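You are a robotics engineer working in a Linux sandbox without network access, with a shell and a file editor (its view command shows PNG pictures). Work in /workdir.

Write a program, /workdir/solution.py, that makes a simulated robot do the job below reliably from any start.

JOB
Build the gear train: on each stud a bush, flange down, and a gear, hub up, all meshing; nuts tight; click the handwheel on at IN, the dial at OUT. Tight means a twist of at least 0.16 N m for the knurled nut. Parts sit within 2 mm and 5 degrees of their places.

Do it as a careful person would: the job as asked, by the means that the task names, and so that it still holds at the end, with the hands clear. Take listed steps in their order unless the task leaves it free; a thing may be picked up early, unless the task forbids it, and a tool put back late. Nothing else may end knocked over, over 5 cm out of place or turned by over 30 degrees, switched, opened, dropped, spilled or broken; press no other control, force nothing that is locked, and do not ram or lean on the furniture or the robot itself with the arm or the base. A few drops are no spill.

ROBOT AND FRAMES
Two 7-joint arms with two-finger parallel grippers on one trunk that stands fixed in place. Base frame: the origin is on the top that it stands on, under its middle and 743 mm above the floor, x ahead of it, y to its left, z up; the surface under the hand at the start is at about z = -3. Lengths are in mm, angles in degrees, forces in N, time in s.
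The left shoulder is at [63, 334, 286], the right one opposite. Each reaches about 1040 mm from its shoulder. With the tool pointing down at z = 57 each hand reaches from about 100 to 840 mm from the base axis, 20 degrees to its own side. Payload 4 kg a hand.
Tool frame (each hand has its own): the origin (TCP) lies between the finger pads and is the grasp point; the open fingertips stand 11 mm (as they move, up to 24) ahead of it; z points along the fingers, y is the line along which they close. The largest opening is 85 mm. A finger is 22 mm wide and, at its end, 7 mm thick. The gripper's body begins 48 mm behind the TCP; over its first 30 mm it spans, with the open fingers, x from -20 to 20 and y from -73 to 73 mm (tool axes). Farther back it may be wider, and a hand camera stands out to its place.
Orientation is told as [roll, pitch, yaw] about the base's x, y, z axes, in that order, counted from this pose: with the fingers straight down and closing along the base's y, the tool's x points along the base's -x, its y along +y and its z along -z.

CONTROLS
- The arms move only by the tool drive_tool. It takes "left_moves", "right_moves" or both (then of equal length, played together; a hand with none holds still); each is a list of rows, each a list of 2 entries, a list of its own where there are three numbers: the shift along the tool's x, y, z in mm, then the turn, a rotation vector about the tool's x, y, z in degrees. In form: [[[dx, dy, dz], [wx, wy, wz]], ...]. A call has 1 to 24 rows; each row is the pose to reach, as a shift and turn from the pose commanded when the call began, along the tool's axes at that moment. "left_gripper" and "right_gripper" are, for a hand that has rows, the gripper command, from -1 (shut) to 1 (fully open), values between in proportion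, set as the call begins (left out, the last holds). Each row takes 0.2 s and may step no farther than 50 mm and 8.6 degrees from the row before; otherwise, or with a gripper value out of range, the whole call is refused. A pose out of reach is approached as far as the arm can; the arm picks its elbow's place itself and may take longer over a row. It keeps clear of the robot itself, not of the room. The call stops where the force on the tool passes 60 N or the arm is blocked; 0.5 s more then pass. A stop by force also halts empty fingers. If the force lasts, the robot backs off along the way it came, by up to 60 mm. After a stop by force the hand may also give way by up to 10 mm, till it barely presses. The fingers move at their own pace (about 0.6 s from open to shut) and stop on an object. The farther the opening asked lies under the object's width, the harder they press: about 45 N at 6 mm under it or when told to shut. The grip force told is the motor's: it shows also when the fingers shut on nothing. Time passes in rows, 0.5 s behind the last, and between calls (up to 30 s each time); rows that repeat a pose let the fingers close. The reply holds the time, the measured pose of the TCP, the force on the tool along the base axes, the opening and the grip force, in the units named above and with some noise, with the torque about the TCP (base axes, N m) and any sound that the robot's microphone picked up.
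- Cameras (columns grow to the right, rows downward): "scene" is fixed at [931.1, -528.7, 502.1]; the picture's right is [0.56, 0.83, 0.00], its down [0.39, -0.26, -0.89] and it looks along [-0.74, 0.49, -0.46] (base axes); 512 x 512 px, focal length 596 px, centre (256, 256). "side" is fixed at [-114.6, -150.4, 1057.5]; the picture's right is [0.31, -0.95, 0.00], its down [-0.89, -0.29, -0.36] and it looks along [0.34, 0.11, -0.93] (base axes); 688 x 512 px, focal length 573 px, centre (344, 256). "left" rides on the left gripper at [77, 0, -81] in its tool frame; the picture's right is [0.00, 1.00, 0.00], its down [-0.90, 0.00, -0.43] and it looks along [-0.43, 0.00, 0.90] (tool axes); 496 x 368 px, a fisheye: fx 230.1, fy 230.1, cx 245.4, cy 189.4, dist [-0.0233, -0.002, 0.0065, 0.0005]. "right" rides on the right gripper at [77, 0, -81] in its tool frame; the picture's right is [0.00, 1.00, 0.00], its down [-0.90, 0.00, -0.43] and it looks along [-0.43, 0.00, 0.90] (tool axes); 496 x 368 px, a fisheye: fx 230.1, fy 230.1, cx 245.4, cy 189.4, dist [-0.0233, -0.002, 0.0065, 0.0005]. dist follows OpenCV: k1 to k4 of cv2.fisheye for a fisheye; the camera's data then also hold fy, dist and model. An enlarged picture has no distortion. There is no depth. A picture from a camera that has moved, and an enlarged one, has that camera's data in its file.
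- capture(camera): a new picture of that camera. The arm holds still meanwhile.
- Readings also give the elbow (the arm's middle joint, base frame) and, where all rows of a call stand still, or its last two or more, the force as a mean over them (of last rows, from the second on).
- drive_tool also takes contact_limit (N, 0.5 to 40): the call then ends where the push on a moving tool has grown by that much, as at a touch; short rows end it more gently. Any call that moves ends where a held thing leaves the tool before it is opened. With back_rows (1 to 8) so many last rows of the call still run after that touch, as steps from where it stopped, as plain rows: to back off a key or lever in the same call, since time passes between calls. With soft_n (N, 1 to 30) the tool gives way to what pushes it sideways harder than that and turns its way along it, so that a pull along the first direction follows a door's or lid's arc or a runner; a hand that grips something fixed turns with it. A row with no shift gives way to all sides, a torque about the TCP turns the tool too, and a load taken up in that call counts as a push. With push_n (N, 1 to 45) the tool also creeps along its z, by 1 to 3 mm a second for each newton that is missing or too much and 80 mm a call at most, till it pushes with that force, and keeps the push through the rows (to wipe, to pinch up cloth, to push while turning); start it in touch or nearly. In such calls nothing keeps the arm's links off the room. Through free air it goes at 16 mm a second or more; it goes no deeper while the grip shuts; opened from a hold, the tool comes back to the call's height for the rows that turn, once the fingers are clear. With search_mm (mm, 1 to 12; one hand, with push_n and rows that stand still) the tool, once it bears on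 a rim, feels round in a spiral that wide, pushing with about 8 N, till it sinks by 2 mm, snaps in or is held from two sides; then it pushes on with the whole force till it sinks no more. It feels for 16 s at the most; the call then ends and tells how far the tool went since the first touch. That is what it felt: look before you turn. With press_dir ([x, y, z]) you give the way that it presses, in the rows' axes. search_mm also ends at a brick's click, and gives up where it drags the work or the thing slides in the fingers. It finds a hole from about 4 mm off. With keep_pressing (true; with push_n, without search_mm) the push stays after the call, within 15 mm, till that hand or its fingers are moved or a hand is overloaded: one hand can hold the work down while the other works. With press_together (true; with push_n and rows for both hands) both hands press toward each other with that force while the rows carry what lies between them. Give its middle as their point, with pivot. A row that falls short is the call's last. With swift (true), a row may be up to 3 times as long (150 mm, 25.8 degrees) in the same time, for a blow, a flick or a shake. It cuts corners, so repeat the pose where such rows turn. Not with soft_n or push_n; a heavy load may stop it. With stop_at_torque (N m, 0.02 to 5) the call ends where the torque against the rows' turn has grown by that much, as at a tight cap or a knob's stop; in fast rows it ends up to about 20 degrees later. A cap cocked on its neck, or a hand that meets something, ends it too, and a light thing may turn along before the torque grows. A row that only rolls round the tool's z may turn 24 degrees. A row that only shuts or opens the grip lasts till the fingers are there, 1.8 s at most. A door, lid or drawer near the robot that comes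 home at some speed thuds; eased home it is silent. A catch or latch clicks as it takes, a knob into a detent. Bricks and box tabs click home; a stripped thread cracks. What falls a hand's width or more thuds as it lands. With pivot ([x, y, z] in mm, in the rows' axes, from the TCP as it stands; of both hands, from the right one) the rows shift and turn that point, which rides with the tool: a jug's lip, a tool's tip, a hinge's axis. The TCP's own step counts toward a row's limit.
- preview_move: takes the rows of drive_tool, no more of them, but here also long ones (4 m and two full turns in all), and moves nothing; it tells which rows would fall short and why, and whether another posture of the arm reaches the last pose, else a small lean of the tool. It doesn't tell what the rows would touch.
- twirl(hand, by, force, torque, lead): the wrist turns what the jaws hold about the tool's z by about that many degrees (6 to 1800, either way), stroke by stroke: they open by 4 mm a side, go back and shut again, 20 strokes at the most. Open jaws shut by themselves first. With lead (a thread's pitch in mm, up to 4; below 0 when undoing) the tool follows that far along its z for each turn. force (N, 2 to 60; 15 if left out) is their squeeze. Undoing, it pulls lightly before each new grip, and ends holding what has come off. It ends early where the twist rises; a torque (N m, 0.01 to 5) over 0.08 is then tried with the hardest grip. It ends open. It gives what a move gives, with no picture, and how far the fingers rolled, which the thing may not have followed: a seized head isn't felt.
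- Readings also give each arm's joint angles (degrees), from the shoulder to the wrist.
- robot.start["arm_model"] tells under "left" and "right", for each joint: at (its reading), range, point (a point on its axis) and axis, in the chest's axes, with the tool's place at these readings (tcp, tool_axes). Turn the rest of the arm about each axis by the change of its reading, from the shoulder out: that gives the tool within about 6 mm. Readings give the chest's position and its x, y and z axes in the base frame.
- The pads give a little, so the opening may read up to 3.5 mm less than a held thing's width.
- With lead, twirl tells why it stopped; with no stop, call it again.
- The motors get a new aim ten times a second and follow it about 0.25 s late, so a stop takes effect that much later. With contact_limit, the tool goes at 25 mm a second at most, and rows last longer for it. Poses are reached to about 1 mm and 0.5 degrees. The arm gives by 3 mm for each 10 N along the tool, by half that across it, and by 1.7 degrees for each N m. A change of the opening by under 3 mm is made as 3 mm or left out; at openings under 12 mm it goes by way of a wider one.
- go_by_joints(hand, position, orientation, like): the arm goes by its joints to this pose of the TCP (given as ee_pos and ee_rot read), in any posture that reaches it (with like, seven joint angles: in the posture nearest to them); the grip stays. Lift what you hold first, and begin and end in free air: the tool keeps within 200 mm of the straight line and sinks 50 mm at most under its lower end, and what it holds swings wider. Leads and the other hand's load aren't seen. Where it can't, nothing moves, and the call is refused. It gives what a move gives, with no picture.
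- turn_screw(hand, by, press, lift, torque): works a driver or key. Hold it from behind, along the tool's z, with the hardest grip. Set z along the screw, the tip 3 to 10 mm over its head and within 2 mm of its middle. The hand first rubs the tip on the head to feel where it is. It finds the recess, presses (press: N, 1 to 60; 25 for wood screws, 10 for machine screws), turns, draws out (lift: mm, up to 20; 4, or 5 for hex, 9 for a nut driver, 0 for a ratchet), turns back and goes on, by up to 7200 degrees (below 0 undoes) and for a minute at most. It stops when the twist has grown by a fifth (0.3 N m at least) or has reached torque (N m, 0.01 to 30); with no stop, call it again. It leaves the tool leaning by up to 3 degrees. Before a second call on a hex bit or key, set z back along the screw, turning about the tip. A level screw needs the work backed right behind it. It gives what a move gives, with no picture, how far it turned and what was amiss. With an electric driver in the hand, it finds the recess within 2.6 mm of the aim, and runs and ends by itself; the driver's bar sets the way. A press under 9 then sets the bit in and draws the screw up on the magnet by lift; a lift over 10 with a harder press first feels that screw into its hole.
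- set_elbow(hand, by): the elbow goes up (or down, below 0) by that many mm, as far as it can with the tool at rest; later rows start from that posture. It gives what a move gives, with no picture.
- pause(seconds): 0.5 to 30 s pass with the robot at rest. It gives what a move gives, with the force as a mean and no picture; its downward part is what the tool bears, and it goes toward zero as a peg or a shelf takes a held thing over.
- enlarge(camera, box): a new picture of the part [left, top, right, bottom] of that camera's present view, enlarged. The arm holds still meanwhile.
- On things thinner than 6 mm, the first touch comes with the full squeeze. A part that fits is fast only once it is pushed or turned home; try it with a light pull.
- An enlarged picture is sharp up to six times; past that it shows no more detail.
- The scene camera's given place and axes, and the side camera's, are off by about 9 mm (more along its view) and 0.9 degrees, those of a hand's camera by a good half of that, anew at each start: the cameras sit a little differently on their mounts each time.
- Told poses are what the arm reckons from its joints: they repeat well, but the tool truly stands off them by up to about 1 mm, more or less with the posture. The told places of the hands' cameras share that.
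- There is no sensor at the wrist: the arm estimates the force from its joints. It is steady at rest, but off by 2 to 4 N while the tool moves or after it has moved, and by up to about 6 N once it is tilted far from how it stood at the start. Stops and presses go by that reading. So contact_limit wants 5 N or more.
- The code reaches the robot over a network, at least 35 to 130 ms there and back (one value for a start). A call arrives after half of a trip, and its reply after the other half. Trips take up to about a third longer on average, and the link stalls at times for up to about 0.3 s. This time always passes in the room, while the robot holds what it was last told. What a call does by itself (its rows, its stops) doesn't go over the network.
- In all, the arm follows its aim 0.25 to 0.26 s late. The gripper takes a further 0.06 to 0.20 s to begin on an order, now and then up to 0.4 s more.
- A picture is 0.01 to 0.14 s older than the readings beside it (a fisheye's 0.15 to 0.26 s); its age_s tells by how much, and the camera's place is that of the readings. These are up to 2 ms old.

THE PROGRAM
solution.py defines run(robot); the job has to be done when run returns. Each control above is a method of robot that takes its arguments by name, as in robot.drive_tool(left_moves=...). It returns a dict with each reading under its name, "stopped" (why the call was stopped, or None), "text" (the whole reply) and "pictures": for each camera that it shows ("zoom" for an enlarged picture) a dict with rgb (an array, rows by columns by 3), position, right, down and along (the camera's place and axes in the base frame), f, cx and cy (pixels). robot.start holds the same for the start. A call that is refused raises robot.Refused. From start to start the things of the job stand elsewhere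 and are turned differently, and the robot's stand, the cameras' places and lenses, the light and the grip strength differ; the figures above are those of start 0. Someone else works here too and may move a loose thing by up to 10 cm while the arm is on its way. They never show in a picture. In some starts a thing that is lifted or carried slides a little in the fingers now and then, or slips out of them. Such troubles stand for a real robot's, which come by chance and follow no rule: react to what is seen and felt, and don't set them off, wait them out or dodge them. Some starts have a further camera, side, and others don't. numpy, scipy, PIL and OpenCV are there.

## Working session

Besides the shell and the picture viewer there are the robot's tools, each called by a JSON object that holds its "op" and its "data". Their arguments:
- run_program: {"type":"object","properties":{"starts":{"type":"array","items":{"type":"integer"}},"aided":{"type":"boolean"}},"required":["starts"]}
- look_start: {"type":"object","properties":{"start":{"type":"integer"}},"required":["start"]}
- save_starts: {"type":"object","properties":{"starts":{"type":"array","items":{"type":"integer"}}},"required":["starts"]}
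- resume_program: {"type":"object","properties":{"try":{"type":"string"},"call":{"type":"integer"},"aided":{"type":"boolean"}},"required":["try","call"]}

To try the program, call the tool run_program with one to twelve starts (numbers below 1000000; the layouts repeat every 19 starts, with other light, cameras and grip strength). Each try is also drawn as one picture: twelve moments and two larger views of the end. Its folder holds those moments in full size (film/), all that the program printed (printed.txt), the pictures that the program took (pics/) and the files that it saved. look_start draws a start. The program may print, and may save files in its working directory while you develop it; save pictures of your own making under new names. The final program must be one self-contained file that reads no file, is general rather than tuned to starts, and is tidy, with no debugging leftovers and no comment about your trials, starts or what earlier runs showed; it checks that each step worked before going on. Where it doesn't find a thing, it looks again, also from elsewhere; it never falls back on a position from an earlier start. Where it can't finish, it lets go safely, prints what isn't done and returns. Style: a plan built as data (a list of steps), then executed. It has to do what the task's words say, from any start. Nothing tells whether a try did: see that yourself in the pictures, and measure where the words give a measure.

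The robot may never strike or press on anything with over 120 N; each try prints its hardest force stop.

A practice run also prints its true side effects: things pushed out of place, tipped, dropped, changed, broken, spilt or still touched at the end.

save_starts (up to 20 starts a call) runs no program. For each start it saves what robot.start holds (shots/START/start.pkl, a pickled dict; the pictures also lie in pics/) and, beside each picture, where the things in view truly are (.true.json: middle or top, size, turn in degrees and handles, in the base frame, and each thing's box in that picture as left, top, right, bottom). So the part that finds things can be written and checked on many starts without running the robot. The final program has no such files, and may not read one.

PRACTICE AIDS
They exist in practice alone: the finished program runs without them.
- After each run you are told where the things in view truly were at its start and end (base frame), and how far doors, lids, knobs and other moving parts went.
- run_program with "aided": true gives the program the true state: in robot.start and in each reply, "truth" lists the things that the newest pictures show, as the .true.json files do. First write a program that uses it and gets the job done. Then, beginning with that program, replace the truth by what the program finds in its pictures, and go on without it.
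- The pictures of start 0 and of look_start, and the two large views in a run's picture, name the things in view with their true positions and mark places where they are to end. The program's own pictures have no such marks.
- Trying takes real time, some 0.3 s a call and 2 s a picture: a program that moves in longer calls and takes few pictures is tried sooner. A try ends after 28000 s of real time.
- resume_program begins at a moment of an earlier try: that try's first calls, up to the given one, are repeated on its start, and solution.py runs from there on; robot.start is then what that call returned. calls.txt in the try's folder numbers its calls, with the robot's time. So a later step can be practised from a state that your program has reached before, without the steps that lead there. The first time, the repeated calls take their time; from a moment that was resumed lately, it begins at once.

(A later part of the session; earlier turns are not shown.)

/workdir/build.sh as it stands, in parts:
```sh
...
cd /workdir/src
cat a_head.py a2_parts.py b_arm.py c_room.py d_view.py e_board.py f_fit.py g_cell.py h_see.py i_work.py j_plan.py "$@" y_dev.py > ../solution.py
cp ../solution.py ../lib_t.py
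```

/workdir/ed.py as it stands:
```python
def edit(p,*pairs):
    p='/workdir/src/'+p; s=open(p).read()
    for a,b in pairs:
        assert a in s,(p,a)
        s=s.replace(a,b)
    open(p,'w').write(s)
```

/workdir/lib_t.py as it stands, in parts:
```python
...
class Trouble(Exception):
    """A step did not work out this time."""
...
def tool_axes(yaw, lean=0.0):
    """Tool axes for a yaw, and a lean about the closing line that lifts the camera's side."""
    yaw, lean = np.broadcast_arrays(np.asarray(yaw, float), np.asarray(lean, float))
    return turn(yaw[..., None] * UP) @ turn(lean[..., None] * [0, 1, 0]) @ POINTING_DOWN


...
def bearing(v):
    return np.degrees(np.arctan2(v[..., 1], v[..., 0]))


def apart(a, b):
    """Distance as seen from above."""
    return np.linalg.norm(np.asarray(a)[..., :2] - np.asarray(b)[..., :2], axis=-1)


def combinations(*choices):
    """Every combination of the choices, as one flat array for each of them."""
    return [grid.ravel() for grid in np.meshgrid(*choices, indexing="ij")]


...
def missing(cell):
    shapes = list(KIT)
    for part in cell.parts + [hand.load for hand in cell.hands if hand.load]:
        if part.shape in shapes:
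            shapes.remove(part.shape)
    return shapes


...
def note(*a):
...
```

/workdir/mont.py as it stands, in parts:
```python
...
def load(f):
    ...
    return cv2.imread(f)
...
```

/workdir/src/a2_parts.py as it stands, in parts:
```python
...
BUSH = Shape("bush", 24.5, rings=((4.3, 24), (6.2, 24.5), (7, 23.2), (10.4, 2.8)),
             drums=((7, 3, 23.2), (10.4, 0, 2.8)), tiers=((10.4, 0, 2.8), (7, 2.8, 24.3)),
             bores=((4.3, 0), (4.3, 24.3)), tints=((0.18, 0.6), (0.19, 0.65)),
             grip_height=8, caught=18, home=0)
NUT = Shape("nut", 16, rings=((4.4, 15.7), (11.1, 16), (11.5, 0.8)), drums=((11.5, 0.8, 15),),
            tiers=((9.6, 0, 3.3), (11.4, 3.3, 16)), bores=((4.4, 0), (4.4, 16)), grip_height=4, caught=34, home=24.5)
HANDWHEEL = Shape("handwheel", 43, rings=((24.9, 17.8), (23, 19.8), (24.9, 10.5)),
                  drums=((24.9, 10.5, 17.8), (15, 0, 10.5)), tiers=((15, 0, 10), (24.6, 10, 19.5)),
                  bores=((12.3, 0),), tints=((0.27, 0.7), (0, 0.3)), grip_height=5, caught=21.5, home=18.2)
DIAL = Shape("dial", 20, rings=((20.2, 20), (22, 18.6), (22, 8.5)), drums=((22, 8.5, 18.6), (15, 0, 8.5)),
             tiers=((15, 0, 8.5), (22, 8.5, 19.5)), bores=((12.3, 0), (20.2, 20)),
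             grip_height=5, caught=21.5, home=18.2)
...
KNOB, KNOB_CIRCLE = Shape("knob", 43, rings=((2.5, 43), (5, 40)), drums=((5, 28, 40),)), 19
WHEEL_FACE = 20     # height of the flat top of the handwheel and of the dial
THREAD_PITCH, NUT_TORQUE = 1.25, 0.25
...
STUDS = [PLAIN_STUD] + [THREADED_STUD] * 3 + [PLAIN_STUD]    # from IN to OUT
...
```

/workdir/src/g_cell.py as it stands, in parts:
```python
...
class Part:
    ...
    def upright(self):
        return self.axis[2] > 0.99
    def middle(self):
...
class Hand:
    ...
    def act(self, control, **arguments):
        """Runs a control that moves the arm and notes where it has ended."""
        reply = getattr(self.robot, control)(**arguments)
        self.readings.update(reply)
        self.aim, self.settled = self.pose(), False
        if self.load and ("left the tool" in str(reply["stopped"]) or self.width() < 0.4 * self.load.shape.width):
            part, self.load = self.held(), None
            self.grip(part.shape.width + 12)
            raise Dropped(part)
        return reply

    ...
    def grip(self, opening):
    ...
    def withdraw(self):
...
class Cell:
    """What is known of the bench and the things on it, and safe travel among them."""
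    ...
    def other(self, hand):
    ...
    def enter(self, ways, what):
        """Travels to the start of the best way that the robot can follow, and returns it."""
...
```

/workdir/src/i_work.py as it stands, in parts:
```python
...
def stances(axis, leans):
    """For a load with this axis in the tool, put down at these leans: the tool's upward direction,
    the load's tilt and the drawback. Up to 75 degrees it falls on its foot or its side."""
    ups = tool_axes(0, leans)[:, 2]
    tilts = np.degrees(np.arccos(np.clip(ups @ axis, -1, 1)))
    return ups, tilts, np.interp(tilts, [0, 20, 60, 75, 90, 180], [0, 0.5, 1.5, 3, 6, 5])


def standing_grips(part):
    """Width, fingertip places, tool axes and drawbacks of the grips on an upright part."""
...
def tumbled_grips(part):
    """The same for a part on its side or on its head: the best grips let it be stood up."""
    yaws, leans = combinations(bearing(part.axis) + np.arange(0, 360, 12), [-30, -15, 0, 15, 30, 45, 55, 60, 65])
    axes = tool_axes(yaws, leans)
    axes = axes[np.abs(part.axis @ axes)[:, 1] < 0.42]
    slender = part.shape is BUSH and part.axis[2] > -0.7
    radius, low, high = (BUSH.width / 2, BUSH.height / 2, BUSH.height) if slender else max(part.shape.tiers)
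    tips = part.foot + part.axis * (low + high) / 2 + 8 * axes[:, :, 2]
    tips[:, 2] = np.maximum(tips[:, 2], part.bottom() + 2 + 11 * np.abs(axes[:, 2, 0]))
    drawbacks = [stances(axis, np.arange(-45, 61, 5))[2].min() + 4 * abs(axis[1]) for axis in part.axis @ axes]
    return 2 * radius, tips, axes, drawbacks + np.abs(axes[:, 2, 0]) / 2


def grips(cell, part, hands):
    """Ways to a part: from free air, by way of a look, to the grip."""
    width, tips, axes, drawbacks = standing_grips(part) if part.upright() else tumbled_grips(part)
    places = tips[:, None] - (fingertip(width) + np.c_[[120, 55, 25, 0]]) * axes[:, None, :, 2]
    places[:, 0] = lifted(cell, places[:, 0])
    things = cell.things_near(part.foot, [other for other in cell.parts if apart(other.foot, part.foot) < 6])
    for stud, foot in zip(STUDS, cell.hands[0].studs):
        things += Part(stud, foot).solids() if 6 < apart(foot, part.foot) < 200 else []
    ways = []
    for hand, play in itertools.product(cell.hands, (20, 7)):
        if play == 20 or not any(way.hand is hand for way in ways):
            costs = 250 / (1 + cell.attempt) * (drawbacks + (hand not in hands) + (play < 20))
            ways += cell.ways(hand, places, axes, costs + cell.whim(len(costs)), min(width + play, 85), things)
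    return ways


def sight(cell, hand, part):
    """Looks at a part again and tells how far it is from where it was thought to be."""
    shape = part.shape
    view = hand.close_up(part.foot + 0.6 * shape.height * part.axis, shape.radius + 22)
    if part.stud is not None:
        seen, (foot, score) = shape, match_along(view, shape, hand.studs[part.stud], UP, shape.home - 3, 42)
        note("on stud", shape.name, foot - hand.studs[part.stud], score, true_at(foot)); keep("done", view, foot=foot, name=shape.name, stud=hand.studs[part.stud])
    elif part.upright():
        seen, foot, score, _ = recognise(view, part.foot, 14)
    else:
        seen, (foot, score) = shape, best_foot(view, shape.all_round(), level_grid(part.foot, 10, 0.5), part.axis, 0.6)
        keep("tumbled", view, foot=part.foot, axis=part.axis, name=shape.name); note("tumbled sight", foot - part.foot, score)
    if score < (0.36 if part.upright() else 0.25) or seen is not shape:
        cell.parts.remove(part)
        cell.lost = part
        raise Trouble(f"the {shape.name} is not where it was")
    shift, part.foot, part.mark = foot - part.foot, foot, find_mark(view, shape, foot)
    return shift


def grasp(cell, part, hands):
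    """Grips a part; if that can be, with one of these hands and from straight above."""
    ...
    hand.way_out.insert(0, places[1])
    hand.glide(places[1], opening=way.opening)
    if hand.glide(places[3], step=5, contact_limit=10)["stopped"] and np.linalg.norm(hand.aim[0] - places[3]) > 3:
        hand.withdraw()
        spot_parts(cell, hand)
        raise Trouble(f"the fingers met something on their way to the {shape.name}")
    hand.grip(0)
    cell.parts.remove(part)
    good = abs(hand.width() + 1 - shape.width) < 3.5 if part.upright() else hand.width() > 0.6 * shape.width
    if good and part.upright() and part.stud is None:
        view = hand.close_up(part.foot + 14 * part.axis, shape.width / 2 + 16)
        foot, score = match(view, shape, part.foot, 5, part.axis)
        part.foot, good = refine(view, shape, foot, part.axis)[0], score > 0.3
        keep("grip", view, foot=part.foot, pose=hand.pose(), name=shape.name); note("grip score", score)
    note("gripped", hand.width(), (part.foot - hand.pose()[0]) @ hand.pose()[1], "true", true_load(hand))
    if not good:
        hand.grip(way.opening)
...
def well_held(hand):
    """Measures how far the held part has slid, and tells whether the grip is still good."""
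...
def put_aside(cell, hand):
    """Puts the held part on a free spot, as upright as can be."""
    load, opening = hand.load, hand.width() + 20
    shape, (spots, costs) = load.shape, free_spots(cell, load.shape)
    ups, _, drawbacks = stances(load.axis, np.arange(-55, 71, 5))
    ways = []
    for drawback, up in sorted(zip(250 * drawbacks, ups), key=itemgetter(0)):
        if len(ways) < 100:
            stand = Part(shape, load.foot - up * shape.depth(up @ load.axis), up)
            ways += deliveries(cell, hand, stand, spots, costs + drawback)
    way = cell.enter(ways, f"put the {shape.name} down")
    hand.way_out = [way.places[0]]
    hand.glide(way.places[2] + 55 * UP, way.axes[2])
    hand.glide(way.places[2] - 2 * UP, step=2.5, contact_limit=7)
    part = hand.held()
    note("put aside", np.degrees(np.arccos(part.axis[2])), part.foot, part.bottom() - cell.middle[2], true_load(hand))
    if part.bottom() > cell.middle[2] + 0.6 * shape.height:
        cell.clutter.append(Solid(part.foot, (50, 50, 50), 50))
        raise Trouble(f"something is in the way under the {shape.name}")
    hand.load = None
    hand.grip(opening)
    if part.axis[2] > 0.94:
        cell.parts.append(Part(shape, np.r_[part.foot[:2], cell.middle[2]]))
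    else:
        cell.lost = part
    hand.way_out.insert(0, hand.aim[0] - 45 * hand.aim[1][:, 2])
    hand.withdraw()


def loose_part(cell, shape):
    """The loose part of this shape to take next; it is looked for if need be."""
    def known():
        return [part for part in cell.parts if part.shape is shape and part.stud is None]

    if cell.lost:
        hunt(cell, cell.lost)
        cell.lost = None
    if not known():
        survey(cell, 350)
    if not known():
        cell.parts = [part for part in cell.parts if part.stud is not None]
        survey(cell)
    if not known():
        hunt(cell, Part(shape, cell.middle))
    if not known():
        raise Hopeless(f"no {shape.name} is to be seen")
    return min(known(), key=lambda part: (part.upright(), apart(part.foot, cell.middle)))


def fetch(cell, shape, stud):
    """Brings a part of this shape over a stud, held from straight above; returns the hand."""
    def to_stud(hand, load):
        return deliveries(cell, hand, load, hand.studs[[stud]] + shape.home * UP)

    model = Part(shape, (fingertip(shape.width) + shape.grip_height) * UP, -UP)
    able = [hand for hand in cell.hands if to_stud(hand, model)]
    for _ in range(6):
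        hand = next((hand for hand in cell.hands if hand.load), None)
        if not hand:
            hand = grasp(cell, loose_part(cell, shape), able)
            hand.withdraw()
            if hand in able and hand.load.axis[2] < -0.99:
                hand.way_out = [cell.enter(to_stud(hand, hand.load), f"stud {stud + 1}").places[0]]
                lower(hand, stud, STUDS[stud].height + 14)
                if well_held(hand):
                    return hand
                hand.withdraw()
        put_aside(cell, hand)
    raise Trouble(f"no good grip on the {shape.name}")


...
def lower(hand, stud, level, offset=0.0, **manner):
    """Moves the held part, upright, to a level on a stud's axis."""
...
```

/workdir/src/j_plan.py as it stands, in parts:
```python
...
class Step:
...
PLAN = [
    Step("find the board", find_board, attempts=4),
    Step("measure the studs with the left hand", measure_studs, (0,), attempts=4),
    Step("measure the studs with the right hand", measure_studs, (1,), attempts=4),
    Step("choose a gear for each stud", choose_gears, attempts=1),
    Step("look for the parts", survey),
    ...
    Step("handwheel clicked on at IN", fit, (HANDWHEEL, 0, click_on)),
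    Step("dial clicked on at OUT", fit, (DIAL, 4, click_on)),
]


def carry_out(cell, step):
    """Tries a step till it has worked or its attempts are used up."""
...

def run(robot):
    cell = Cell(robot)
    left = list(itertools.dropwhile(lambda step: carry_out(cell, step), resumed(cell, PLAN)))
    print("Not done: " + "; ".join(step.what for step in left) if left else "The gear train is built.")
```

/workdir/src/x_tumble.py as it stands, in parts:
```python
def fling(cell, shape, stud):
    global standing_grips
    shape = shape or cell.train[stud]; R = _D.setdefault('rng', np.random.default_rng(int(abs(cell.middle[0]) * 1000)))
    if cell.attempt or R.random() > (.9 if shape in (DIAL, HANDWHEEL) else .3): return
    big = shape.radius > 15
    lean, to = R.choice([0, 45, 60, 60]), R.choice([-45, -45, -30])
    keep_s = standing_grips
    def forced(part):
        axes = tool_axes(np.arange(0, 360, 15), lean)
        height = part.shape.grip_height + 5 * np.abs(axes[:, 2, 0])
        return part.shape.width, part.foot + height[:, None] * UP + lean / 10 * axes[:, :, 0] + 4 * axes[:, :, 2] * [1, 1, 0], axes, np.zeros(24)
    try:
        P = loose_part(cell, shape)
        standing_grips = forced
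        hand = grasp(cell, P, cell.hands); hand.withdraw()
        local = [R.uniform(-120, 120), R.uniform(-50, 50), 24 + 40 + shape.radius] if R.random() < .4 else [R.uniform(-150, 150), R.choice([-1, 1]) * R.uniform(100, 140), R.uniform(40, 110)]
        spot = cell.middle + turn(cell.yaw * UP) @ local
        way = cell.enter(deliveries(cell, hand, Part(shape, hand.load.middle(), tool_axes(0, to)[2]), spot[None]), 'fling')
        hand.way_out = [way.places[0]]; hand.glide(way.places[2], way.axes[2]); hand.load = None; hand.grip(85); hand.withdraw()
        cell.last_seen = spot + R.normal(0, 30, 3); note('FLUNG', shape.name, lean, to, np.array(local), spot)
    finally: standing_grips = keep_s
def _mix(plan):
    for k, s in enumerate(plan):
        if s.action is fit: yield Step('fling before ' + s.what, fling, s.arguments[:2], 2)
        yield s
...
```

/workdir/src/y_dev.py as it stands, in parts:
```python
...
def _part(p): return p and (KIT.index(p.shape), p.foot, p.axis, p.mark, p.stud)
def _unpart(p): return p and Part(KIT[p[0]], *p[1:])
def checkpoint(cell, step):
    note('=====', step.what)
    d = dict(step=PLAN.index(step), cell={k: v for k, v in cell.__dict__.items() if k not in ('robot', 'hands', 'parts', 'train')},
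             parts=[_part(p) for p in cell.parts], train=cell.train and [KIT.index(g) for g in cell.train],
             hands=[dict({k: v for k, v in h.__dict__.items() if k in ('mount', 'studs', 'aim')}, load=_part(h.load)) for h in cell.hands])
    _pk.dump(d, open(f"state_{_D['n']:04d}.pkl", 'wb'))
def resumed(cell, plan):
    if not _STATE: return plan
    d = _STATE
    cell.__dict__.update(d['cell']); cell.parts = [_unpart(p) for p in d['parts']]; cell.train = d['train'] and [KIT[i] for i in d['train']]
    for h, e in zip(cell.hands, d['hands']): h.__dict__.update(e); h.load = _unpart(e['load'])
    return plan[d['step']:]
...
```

```bash
cd /workdir && cat src/e_board.py src/f_fit.py; cat t_dry.py; cat lg.sh; cat res.py; ls runs | tail -30
```

```text
# ---------------------------------------------------------------- finding the board

def board_pattern(yaw, step):
    """How green and how bright the board is, seen from above, with IN to OUT along the yaw."""
    xy = (level_grid([0, 0, 0], 185, step) @ turn(yaw * UP))[..., :2]
    plate, plinth, around = ((np.abs(xy) < half).all(-1)
                             for half in (PLATE_HALF, PLINTH_HALF, PLINTH_HALF + 20))
    labels = np.any([(np.abs(xy - middle) < half).all(-1) for middle, half in LABELS], 0)
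    green = np.select([labels, plate, plinth, around], [0, 1, -1, -0.7])
    bright = 4 * (labels - plate * labels.sum() / plate.sum())
    return np.float32(np.dstack([green, bright]) / np.abs(green).sum())


def board_scores(view, grid, seen, yaws):
    """How well the board fits the picture for each yaw and each point of the grid."""
    rgb = view.colours(grid)
    green, light = tint(rgb, 1, 0), np.log(rgb.sum(-1) + 10)
    lit = seen & (light >= np.percentile(light[seen], 60))
    marks = np.dstack([np.tanh((green - np.median(green[lit]) - 0.09) / 0.04),
                       np.clip(2 * (light - np.median(light[lit])) + 0.7, -1, 1)])
    marks = np.float32(marks * seen[..., None])
    step = apart(grid[0, 0], grid[0, 1])
    return np.array([sum(cv2.filter2D(marks[..., i], -1, pattern[..., i], borderType=cv2.BORDER_CONSTANT)
                         for i in range(2)) for pattern in (board_pattern(yaw, step) for yaw in yaws)])


# ---------------------------------------------------------------- fitting round shapes

def outline(shape, foot, axis, eye, count=72):
    """Points on the shape's edges that show from the eye, from its foot, and their directions."""
    sight = eye - foot
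    across = unit(np.cross(axis, sight + [1e-3, 2e-3, 0]))
    angles = np.linspace(0, 2 * np.pi, count, endpoint=False)[:, None]
    spokes = np.cos(angles) * across + np.sin(angles) * np.cross(axis, across)
    points = [radius * spokes + height * axis for radius, height in shape.rings]
    directions = [np.cross(axis, spokes)] * len(points)
    slant = np.linalg.norm(np.cross(axis, unit(sight)))
    for (radius, low, high), side in itertools.product(shape.drums, (-1, 1)):
        heights = np.linspace(low, high, int((high - low) * slant * count / (6 * radius)) + 2)[1:-1]
        points.append(side * radius * across + heights[:, None] * axis)
        directions.append(np.tile(axis, (len(heights), 1)))
    points, directions = np.vstack(points), np.vstack(directions)
    rays = points[:, None] + unit(sight - points)[:, None] * np.geomspace(0.7, 45, 24)[:, None]
    height, radial = rays @ axis, np.linalg.norm(np.cross(rays, axis), axis=-1)
    shown = np.ones(len(points), bool)
    for radius, low, high in shape.drums:
        shown &= ~((radial < radius - 0.02) & (height > low) & (height < high)).any(1)
    return points[shown], directions[shown]


def in_picture(view, points, directions):
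    """Pixel places of edge points and the normals of the edges there."""
    pixels = view.pixels(points)
    along = unit(view.pixels(points + 0.1 * directions) - pixels)
    return pixels, along[:, ::-1] * [1, -1]


def magnification(view, place):
    """Pixels to the mm at a place, along the picture's less stretched direction."""
    across = unit(np.cross(place - view.place, view.axes[:, 2] + [1e-3, 0, 0]))
    return float(np.linalg.norm(view.pixels(place + across) - view.pixels(place)))


def slopes(view, blur):
    """Products of the colour gradients (xx, yy, xy); a step to twice the light gives about 0.5."""
    image = cv2.GaussianBlur(np.log(view.rgb + 25), (0, 0), blur)
    gx, gy = (cv2.Sobel(image, cv2.CV_32F, *order) * (2.5 * blur / 8) for order in ((1, 0), (0, 1)))
    return np.dstack([(gx * gx).mean(2), (gy * gy).mean(2), (gx * gy).mean(2)]).astype(np.float32)


def across_edge(products, normals):
    x, y = normals[..., 0], normals[..., 1]
    return products[..., 0] * x * x + products[..., 1] * y * y + 2 * products[..., 2] * x * y


def agreement(products, normals):
    """1 where a clear edge runs as expected, -1 where it runs across, 0 where there is none."""
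    total = products[..., 0] + products[..., 1]
    return (2 * across_edge(products, normals) - total) / (total + 0.07 ** 2)


def best_foot(view, shape, feet, axis=UP, blur=0.2):
    """The one among these feet at which the shape fits the picture best, and its score."""
    feet = feet.reshape(-1, 3)
    middle = feet.mean(0)
    products = slopes(view, max(1.0, blur * magnification(view, middle)))
    points, directions = outline(shape, middle, axis, view.place, 40)
    normals = in_picture(view, middle + points, directions)[1]
    scores = agreement(sample(products, view.pixels(feet[:, None] + points)), normals).mean(1)
    best = np.argmax(scores * view.shows(feet + points.mean(0)))
    return feet[best], float(scores[best])


def match(view, shape, foot, reach, axis=UP):
    """Fits the shape by a level shift within the reach."""
    step = max(0.3, 1 / magnification(view, foot), reach / 40)
    return best_foot(view, shape, level_grid(foot, reach, step), axis, 0.8 * step)


def match_along(view, shape, foot, axis, low, high):
    """Fits the shape by a shift along its axis, with a little play across the line of sight."""
    along, aside = combinations(np.arange(low, high, 0.25), np.arange(-1.6, 1.7, 0.2))
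    across = unit(np.cross(axis, view.place - foot))
    return best_foot(view, shape, foot + np.c_[along] * axis + np.c_[aside] * across, axis)


def refine(view, shape, foot, axis=UP, sink=0.01, tilt=0.01):
    """Pulls the outline onto the edges next to it; the foot's height and the axis may give by
    about sink and tilt. Returns foot, axis and the share of the outline that lies on edges."""
    scale = magnification(view, foot)
    products = slopes(view, max(1.0, 0.13 * scale))
    pivot = shape.rings[0][1] * axis
    spread = np.array([5, 5, sink, tilt, tilt, tilt])
    change = np.zeros(6)

    def moved(points, by):
        return foot + by[:3] + pivot + (points - pivot) @ turn(by[3:]).T

    points, directions = outline(shape, foot, axis, view.place)
    for reach in (0.8, 0.5, 0.35):
        pixels, normals = in_picture(view, moved(points, change), directions @ turn(change[3:]).T)
        offsets = np.linspace(-1, 1, 41) * max(reach * scale, 2)
        strips = sample(products, pixels[:, None] + offsets[:, None] * normals[:, None])
        strength = ndimage.gaussian_filter1d(across_edge(strips, normals[:, None]), 2, axis=1)
        best = strength.argmax(1)
        trust = agreement(strips[np.arange(len(best)), best], normals).clip(0) * (best % 40 > 0)
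        edges = pixels + offsets[best, None] * normals

        def misses(by):
            return np.sum((view.pixels(moved(points, by)) - edges) * normals, 1) / scale

        change = least_squares(lambda by: np.r_[trust * misses(by) / 0.12, np.tile(by / spread, 9) / 3],
                               change, loss="soft_l1", x_scale=np.minimum(spread, 1)).x
    share = np.mean((trust > 0.25) & (np.abs(misses(change)) < max(0.25, 1 / scale)))
    return moved(np.zeros(3), change), turn(change[3:]) @ axis, float(share)



def coloured(rgb, shape):
    """Which of these colours a part of this shape can have."""
    tints = np.stack([tint(rgb, 0, 1), tint(rgb, 1, 2)], -1)
    low, high = np.transpose(shape.tints)
    return np.float32(((tints > low) & (tints < high)).all(-1))


def credible(views, shape, middle, axis, clearance, play):
    """1 if a part can lie like this among the things and has its colour there, else less."""
    spokes = heading(np.arange(0, 360, 30)) @ righting(axis)
    rims = np.vstack([radius * spokes + (end - shape.middle) * axis
                      for radius, *ends in shape.tiers for end in ends])
    share = np.mean([coloured(view.colours(middle + 0.88 * rims), shape) for view in views])
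    return (np.interp(clearance(middle + rims).min(), [-play - 5, -play, play + 2, 25], [0.4, 1, 1, 0.5])
            * max(share, 0.3) / 0.9)


def lies(views, shape, middles, axes, step, clearance):
    """For each axis: the shape's best score over all views, the middle that gives it, and the axis.
    The middles lie close together."""
    place = middles.mean((0, 1))
    size = int(1.3 * np.hypot(shape.radius, shape.middle) / step) + 2
    charts, colour = [], 0
    for view in views:
        centre, cell = view.pixels(place), step * magnification(view, place)
        spots = np.float32((view.pixels(middles) - centre) / cell)
        reach = int(np.abs(spots).max()) + size
        grid = level_grid(np.r_[centre, 0], reach * cell, cell)[..., :2]
        inside = np.float32(((grid > 0) & (grid < view.size)).all(-1))
        products = sample(slopes(view, max(0.7 * cell, 1)), grid)
        edges = [inside * np.float32(agreement(products, heading(angle))) for angle in (0, 45)]
        charts.append((view, centre, cell, edges, spots + reach))
        patches = ndimage.uniform_filter(inside * coloured(sample(view.rgb, grid), shape), size // 2)
        colour += sample(patches, spots + reach) / len(views)
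    allowed = (colour > 0.45) & (clearance(middles) > 4)
    for axis in axes if allowed.any() else []:
        foot, total, count = place - shape.middle * axis, 0, 0
        for view, centre, cell, edges, spots in charts:
            points, directions = outline(shape, foot, axis, view.place, 36)
            pixels, normals = in_picture(view, foot + points, directions)
            u, v = np.rint((pixels - centre) / cell).astype(int).clip(-size, size).T + size
            pattern = np.zeros((2 * size + 1, 2 * size + 1, 3), np.float32)
            np.add.at(pattern, (v, u), heading(2 * bearing(normals)))
            total += sample(sum(cv2.filter2D(edges[i], -1, pattern[..., i]) for i in range(2)), spots)
            count += len(points)
        best = peak(total * allowed)
        credit = credible(views, shape, middles[best], axis, clearance, 2 + 1.5 * step)
        yield credit * total[best] / count, middles[best], axis


def block(centre, reach, rise, step):
    """Points that fill an upright square block, layer by layer."""
    heights = np.arange(-round(rise / step), round(rise / step) + 1) * step
    return level_grid(centre, reach, step).reshape(-1, 3) + heights[:, None, None] * UP


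def fan(axis, angle, count):
    """Directions spread evenly within an angle of an axis; the first is that axis."""
    cosines = np.linspace(1, np.cos(np.radians(angle)), count)[:, None]
    return (heading(137.5 * np.arange(count)) * np.sqrt(1 - cosines ** 2) + cosines * UP) @ righting(axis)


def fit_anyhow(views, shape, place, reach, clearance):
    """Fits a shape that may lie in any way within the reach of a place, among things that are
    clearance(points) away. Returns the score, its middle and its axis."""
    shape, coarse, fine = shape.all_round(), max(shape.radius / 12, 1.3), 1.2 if shape.teeth else 0.6
    guesses, fits = [], [(0.0, place, UP)]
    for tile in level_grid(place, reach, 34 * coarse).reshape(-1, 3):
        guesses += lies(views, shape, block(tile, 17 * coarse, 28, coarse), fan(UP, 180, 300), coarse, clearance)
    while guesses and len(fits) < 7:
        score, middle, axis = max(guesses, key=itemgetter(0))
        guesses = [guess for guess in guesses if guess[2] @ axis < 0.8 or apart(guess[1], middle) > 10]
        for angle in (14, 6):
            nearby = lies(views, shape, block(middle, 4, 4, fine), fan(axis, angle, 20), fine, clearance)
            score, middle, axis = max(nearby, key=itemgetter(0), default=fits[0])
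        fits.append((score, middle, axis))
    _D['fits'] = fits
    return max(fits, key=itemgetter(0))

from dry import *
def sight(cell,hand,part): return np.zeros(3)
lib_t.sight=sight; lib_t.well_held=lambda h:True
lib_t.Hand.close_up=lambda *a:None
lib_t.match=lambda v,s,f,*a:(f,1); lib_t.refine=lambda v,s,f,a:(f,a,1)
def go(k,seed):
    cell=setup(k); rng=np.random.default_rng(seed); t0=time.time()
    if seed:
        for p in cell.parts:
            for _ in range(50):
                f=p.foot+heading(rng.uniform(0,360))*rng.uniform(30,100)
                if open_bench(cell,f+(p.shape.radius+3)*heading(np.arange(0,360,45))).all() and all(apart(f,o.foot)>p.shape.radius+o.shape.radius+10 for o in cell.parts if o is not p): p.foot=f;break
    R=cell.robot; orig=R.drive_tool; W={}
    def dt(**kw):
        o=orig(**kw)
        for n in ('left','right'):
            if n+'_width' in o: o[n+'_width']=max(W['w'],(kw[n+'_gripper']+1)*42.5)
        return o
    R.drive_tool=dt
    for st in PLAN[5:]:
        sh,stud,_=st.arguments; W['w']=(sh or cell.train[stud]).width
        if not carry_out(cell,Step(st.what,fit,(sh,stud,lambda *a:True),4)):
            p=loose_part(cell,sh or cell.train[stud]); print('FAILED',k,seed,st.what,p.foot,cell.on_bench(p.foot)); p.foot=cell.hands[0].studs[stud].copy(); p.stud=stud
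    print('layout',k,seed,R.n,'calls',round(time.time()-t0),'s',flush=True)
if __name__=='__main__':
    for k in sys.argv[2:]: go(int(k),int(sys.argv[1]))
#!/bin/bash
# usage: lg.sh RUN
grep -E "FLUNG|examine|TROUBLE|put aside|tumbled sight|dropped at" runs/$1/log.txt | sed -E 's/ [0-9]+s\]/]/; s/\[([0-9.]+ +){5}[0-9.]+ *\]//; s/([0-9]{2})\.[0-9]*/\1/g; s/ +/ /g; s/TROUBLE .*stud [0-9]/!!/' | cut -c1-${2:-170} | uniq -f1 -c | sed -E 's/^ +1 //; s/^ +/x/'
# usage: res.py RUN CALL  -> embeds the saved state into solution.py
import sys,pickle,base64
r,n=sys.argv[1],int(sys.argv[2])
d=pickle.load(open(f'runs/{r}/state_{n:04d}.pkl','rb'));d['n']=n;d['arm_model']=pickle.load(open(f'runs/{r}/arm_model.pkl','rb'))
s=open('solution.py').read().replace('#STATE',f"import base64; _STATE = _pk.loads(base64.b64decode({base64.b64encode(pickle.dumps(d))!r}))")
open('solution.py','w').write(s)
016_start1
016_start11
016_start12
016_start13
016_start14
016_start15
016_start16
016_start17
016_start2
016_start5
016_start6
016_start9
017_start10
017_start18
017_start3
017_start4
017_start7
017_start8
018_start5
019_start5
020_start0
020_start10
020_start12
020_start16
020_start18
020_start3
020_start4
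020_start7
020_start8
020_start9
```

```bash
cd /workdir && cp -r src src_v3 && cat > e1.py <<'EOF'
from ed import edit
edit('i_work.py',
('''    return ups, tilts, np.interp(tilts, [0, 20, 60, 75, 90, 180], [0, 0.5, 1.5, 3, 6, 5])
''','''    return ups, np.interp(tilts, [0, 20, 60, 75, 90, 180], [0, 0.5, 1.5, 3, 6, 5]) + np.abs(leans) / 500
'''),
('''    """For a load with this axis in the tool, put down at these leans: the tool's upward direction,
    the load's tilt and the drawback. Up to 75 degrees it falls on its foot or its side."""''',
'''    """For a load with this axis in the tool, put down at these leans: the upward direction in the
    tool, and the drawback. Tilted by up to 75 degrees, the load falls on its foot or its side."""'''),
('stances(axis, np.arange(-45, 61, 5))[2]','stances(axis, np.arange(-45, 61, 5))[1]'),
('ups, _, drawbacks = stances','ups, drawbacks = stances'),
('''def grips(cell, part, hands):
    """Ways to a part: from free air, by way of a look, to the grip."""
    width, tips, axes, drawbacks = standing_grips(part) if part.upright() else tumbled_grips(part)
''','''def end_grips(part):
    """The same by the two ends of a part on its side, which only serves to carry it into the open."""
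    yaws, leans = combinations(bearing(part.axis) + np.array([75, 90, 105, 255, 270, 285]), [-30, -15, 0, 15, 30])
    axes = tool_axes(yaws, leans)
    tips = part.middle() + 5 * axes[:, :, 2]
    return part.shape.height + 4, tips, axes, np.abs(leans) / 60 + 4 * np.abs(part.axis @ axes)[:, 0]


def grips(cell, part, hands, kind):
    """Ways to a part: from free air, by way of a look, to a grip of this kind."""
    width, tips, axes, drawbacks = kind(part)
'''),
('''def sight(cell, hand, part):''','''def approach(cell, part, hands):
    """Travels to a part or, if that is hemmed in, to a loose one beside it; returns part and way."""
    beside = [other for other in cell.parts if other.stud is None and part.stud is None
              and 0 < apart(other.foot, part.foot) < other.shape.radius + part.shape.radius + 45]
    for each in [part] + sorted(beside, key=lambda other: apart(other.foot, part.foot)):
        for kind in [standing_grips] if each.upright() else [tumbled_grips, end_grips][:1 + (abs(each.axis[2]) < 0.6)]:
            ways = grips(cell, each, hands, kind)
            if ways:
                return each, cell.enter(ways, f"the {each.shape.name}")
    raise Trouble(f"there is no room for the fingers beside the {part.shape.name}")


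def sight(cell, hand, part):'''),
('''    shape = part.shape
    way = cell.enter(grips(cell, part, hands), f"the {shape.name}")
    hand = way.hand
''','''    part, way = approach(cell, part, hands)
    shape, hand = part.shape, way.hand
'''),
('hand.width() > 0.6 * shape.width','hand.width() > THINNEST'),
('if hand in able and hand.load.axis[2] < -0.99:','if hand in able and hand.load.shape is shape and hand.load.axis[2] < -0.99:'),
)
edit('g_cell.py',('self.width() < 0.4 * self.load.shape.width','self.width() < THINNEST'))
edit('a2_parts.py',('WHEEL_FACE = 20 ','THINNEST = 5        # fingers that shut farther than this hold nothing\nWHEEL_FACE = 20 '))
edit('j_plan.py',
('''def run(robot):
    cell = Cell(robot)
    left = list(itertools.dropwhile(lambda step: carry_out(cell, step), resumed(cell, PLAN)))
''','''def run(robot):
    cell = Cell(robot)
    left = list(itertools.dropwhile(lambda step: carry_out(cell, step), resumed(cell, PLAN)))
    carry_out(cell, WIND_UP)
'''),
('''(DIAL, 4, click_on)),
]
''','''(DIAL, 4, click_on)),
]
WIND_UP = Step("empty the hands", empty_hands, attempts=4)
'''))
edit('i_work.py',('''def loose_part(cell, shape):''','''def empty_hands(cell):
    for hand in cell.hands:
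        if hand.load:
            put_aside(cell, hand)


def loose_part(cell, shape):'''),
('''        hand = next((hand for hand in cell.hands if hand.load), None)
        if not hand:
            hand = grasp(cell, loose_part(cell, shape), able)
            hand.withdraw()
            if hand in able and hand.load.shape is shape and hand.load.axis[2] < -0.99:
                hand.way_out = [cell.enter(to_stud(hand, hand.load), f"stud {stud + 1}").places[0]]
                lower(hand, stud, STUDS[stud].height + 14)
                if well_held(hand):
                    return hand
                hand.withdraw()
        put_aside(cell, hand)
''','''        empty_hands(cell)
        hand = grasp(cell, loose_part(cell, shape), able)
        hand.withdraw()
        if hand in able and hand.load.shape is shape and hand.load.axis[2] < -0.99:
            hand.way_out = [cell.enter(to_stud(hand, hand.load), f"stud {stud + 1}").places[0]]
            lower(hand, stud, STUDS[stud].height + 14)
            if well_held(hand):
                return hand
            hand.withdraw()
'''))
edit('y_dev.py',
("d = dict(step=PLAN.index(step), cell={k: v for k, v in cell.__dict__.items() if k not in ('robot', 'hands', 'parts', 'train')},",
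 "if step not in PLAN: return\n    d = dict(step=PLAN.index(step), lost=_part(cell.lost), cell={k: v for k, v in cell.__dict__.items() if k not in ('robot', 'hands', 'parts', 'train', 'lost', 'clutter')},"),
("cell.__dict__.update(d['cell']); ","cell.__dict__.update(d['cell']); cell.lost = _unpart(d.get('lost')); "))
edit('x_tumble.py',("cell.last_seen = spot + R.normal(0, 30, 3)","cell.lost = Part(shape, spot + R.normal(0, 30, 3))"))
EOF
cat ed.py; python e1.py && ./build.sh && OMP_NUM_THREADS=1 timeout 550 python t_dry.py 0 7 4
```

```text
def edit(p,*pairs):
    p='/workdir/src/'+p; s=open(p).read()
    for a,b in pairs:
        assert a in s,(p,a)
        s=s.replace(a,b)
    open(p,'w').write(s)
layout 7 0 344 calls 28 s
layout 4 0 288 calls 26 s
```

```bash
cd /workdir && python - <<'EOF'
from ed import edit
edit('a2_parts.py',('THINNEST = 5        # fingers that shut farther than this hold nothing','THINNEST = 9        # fingers that shut farther than this hold no part'))
s=open('src/x_tumble.py').read()
s=s[:s.index('def _mix')].replace("    if cell.attempt or R.random() > (.9 if shape in (DIAL, HANDWHEEL) else .3): return\n","    if cell.attempt: return\n")
s+='''
def recover(cell, shape, stud):
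    shape = shape or cell.train[stud]
    for _ in range(6):
        empty_hands(cell)
        P = loose_part(cell, shape)
        if P.upright() and abs(P.foot[2] - cell.middle[2]) < 3:
            note('RECOVERED', shape.name, P.foot, [s.name for s in missing(cell)]); return
        grasp(cell, P, cell.hands).withdraw()
    raise Trouble('no luck')
def _mix(plan):
    yield from plan[:5]
    for a in [(DIAL, 0), (HANDWHEEL, 0), (NUT, 0), (BUSH, 0), (None, 1), (BUSH, 0), (NUT, 0), (None, 2)]:
        yield Step('fling', fling, a, 2)
        yield Step('recover stud 0', recover, a, 5)
PLAN = list(_mix(PLAN)); CAP = 4500
_print = print
def print(*a, **k):
    if 'file' in k: _print(*a, **k)
'''
open('src/x_stress.py','w').write(s)
EOF
./build.sh x_stress.py; sed -i 's/FLUNG|examine/FLUNG|RECOVERED|examine/' lg.sh; python -c "import solution"
```

```text
(no output)
```

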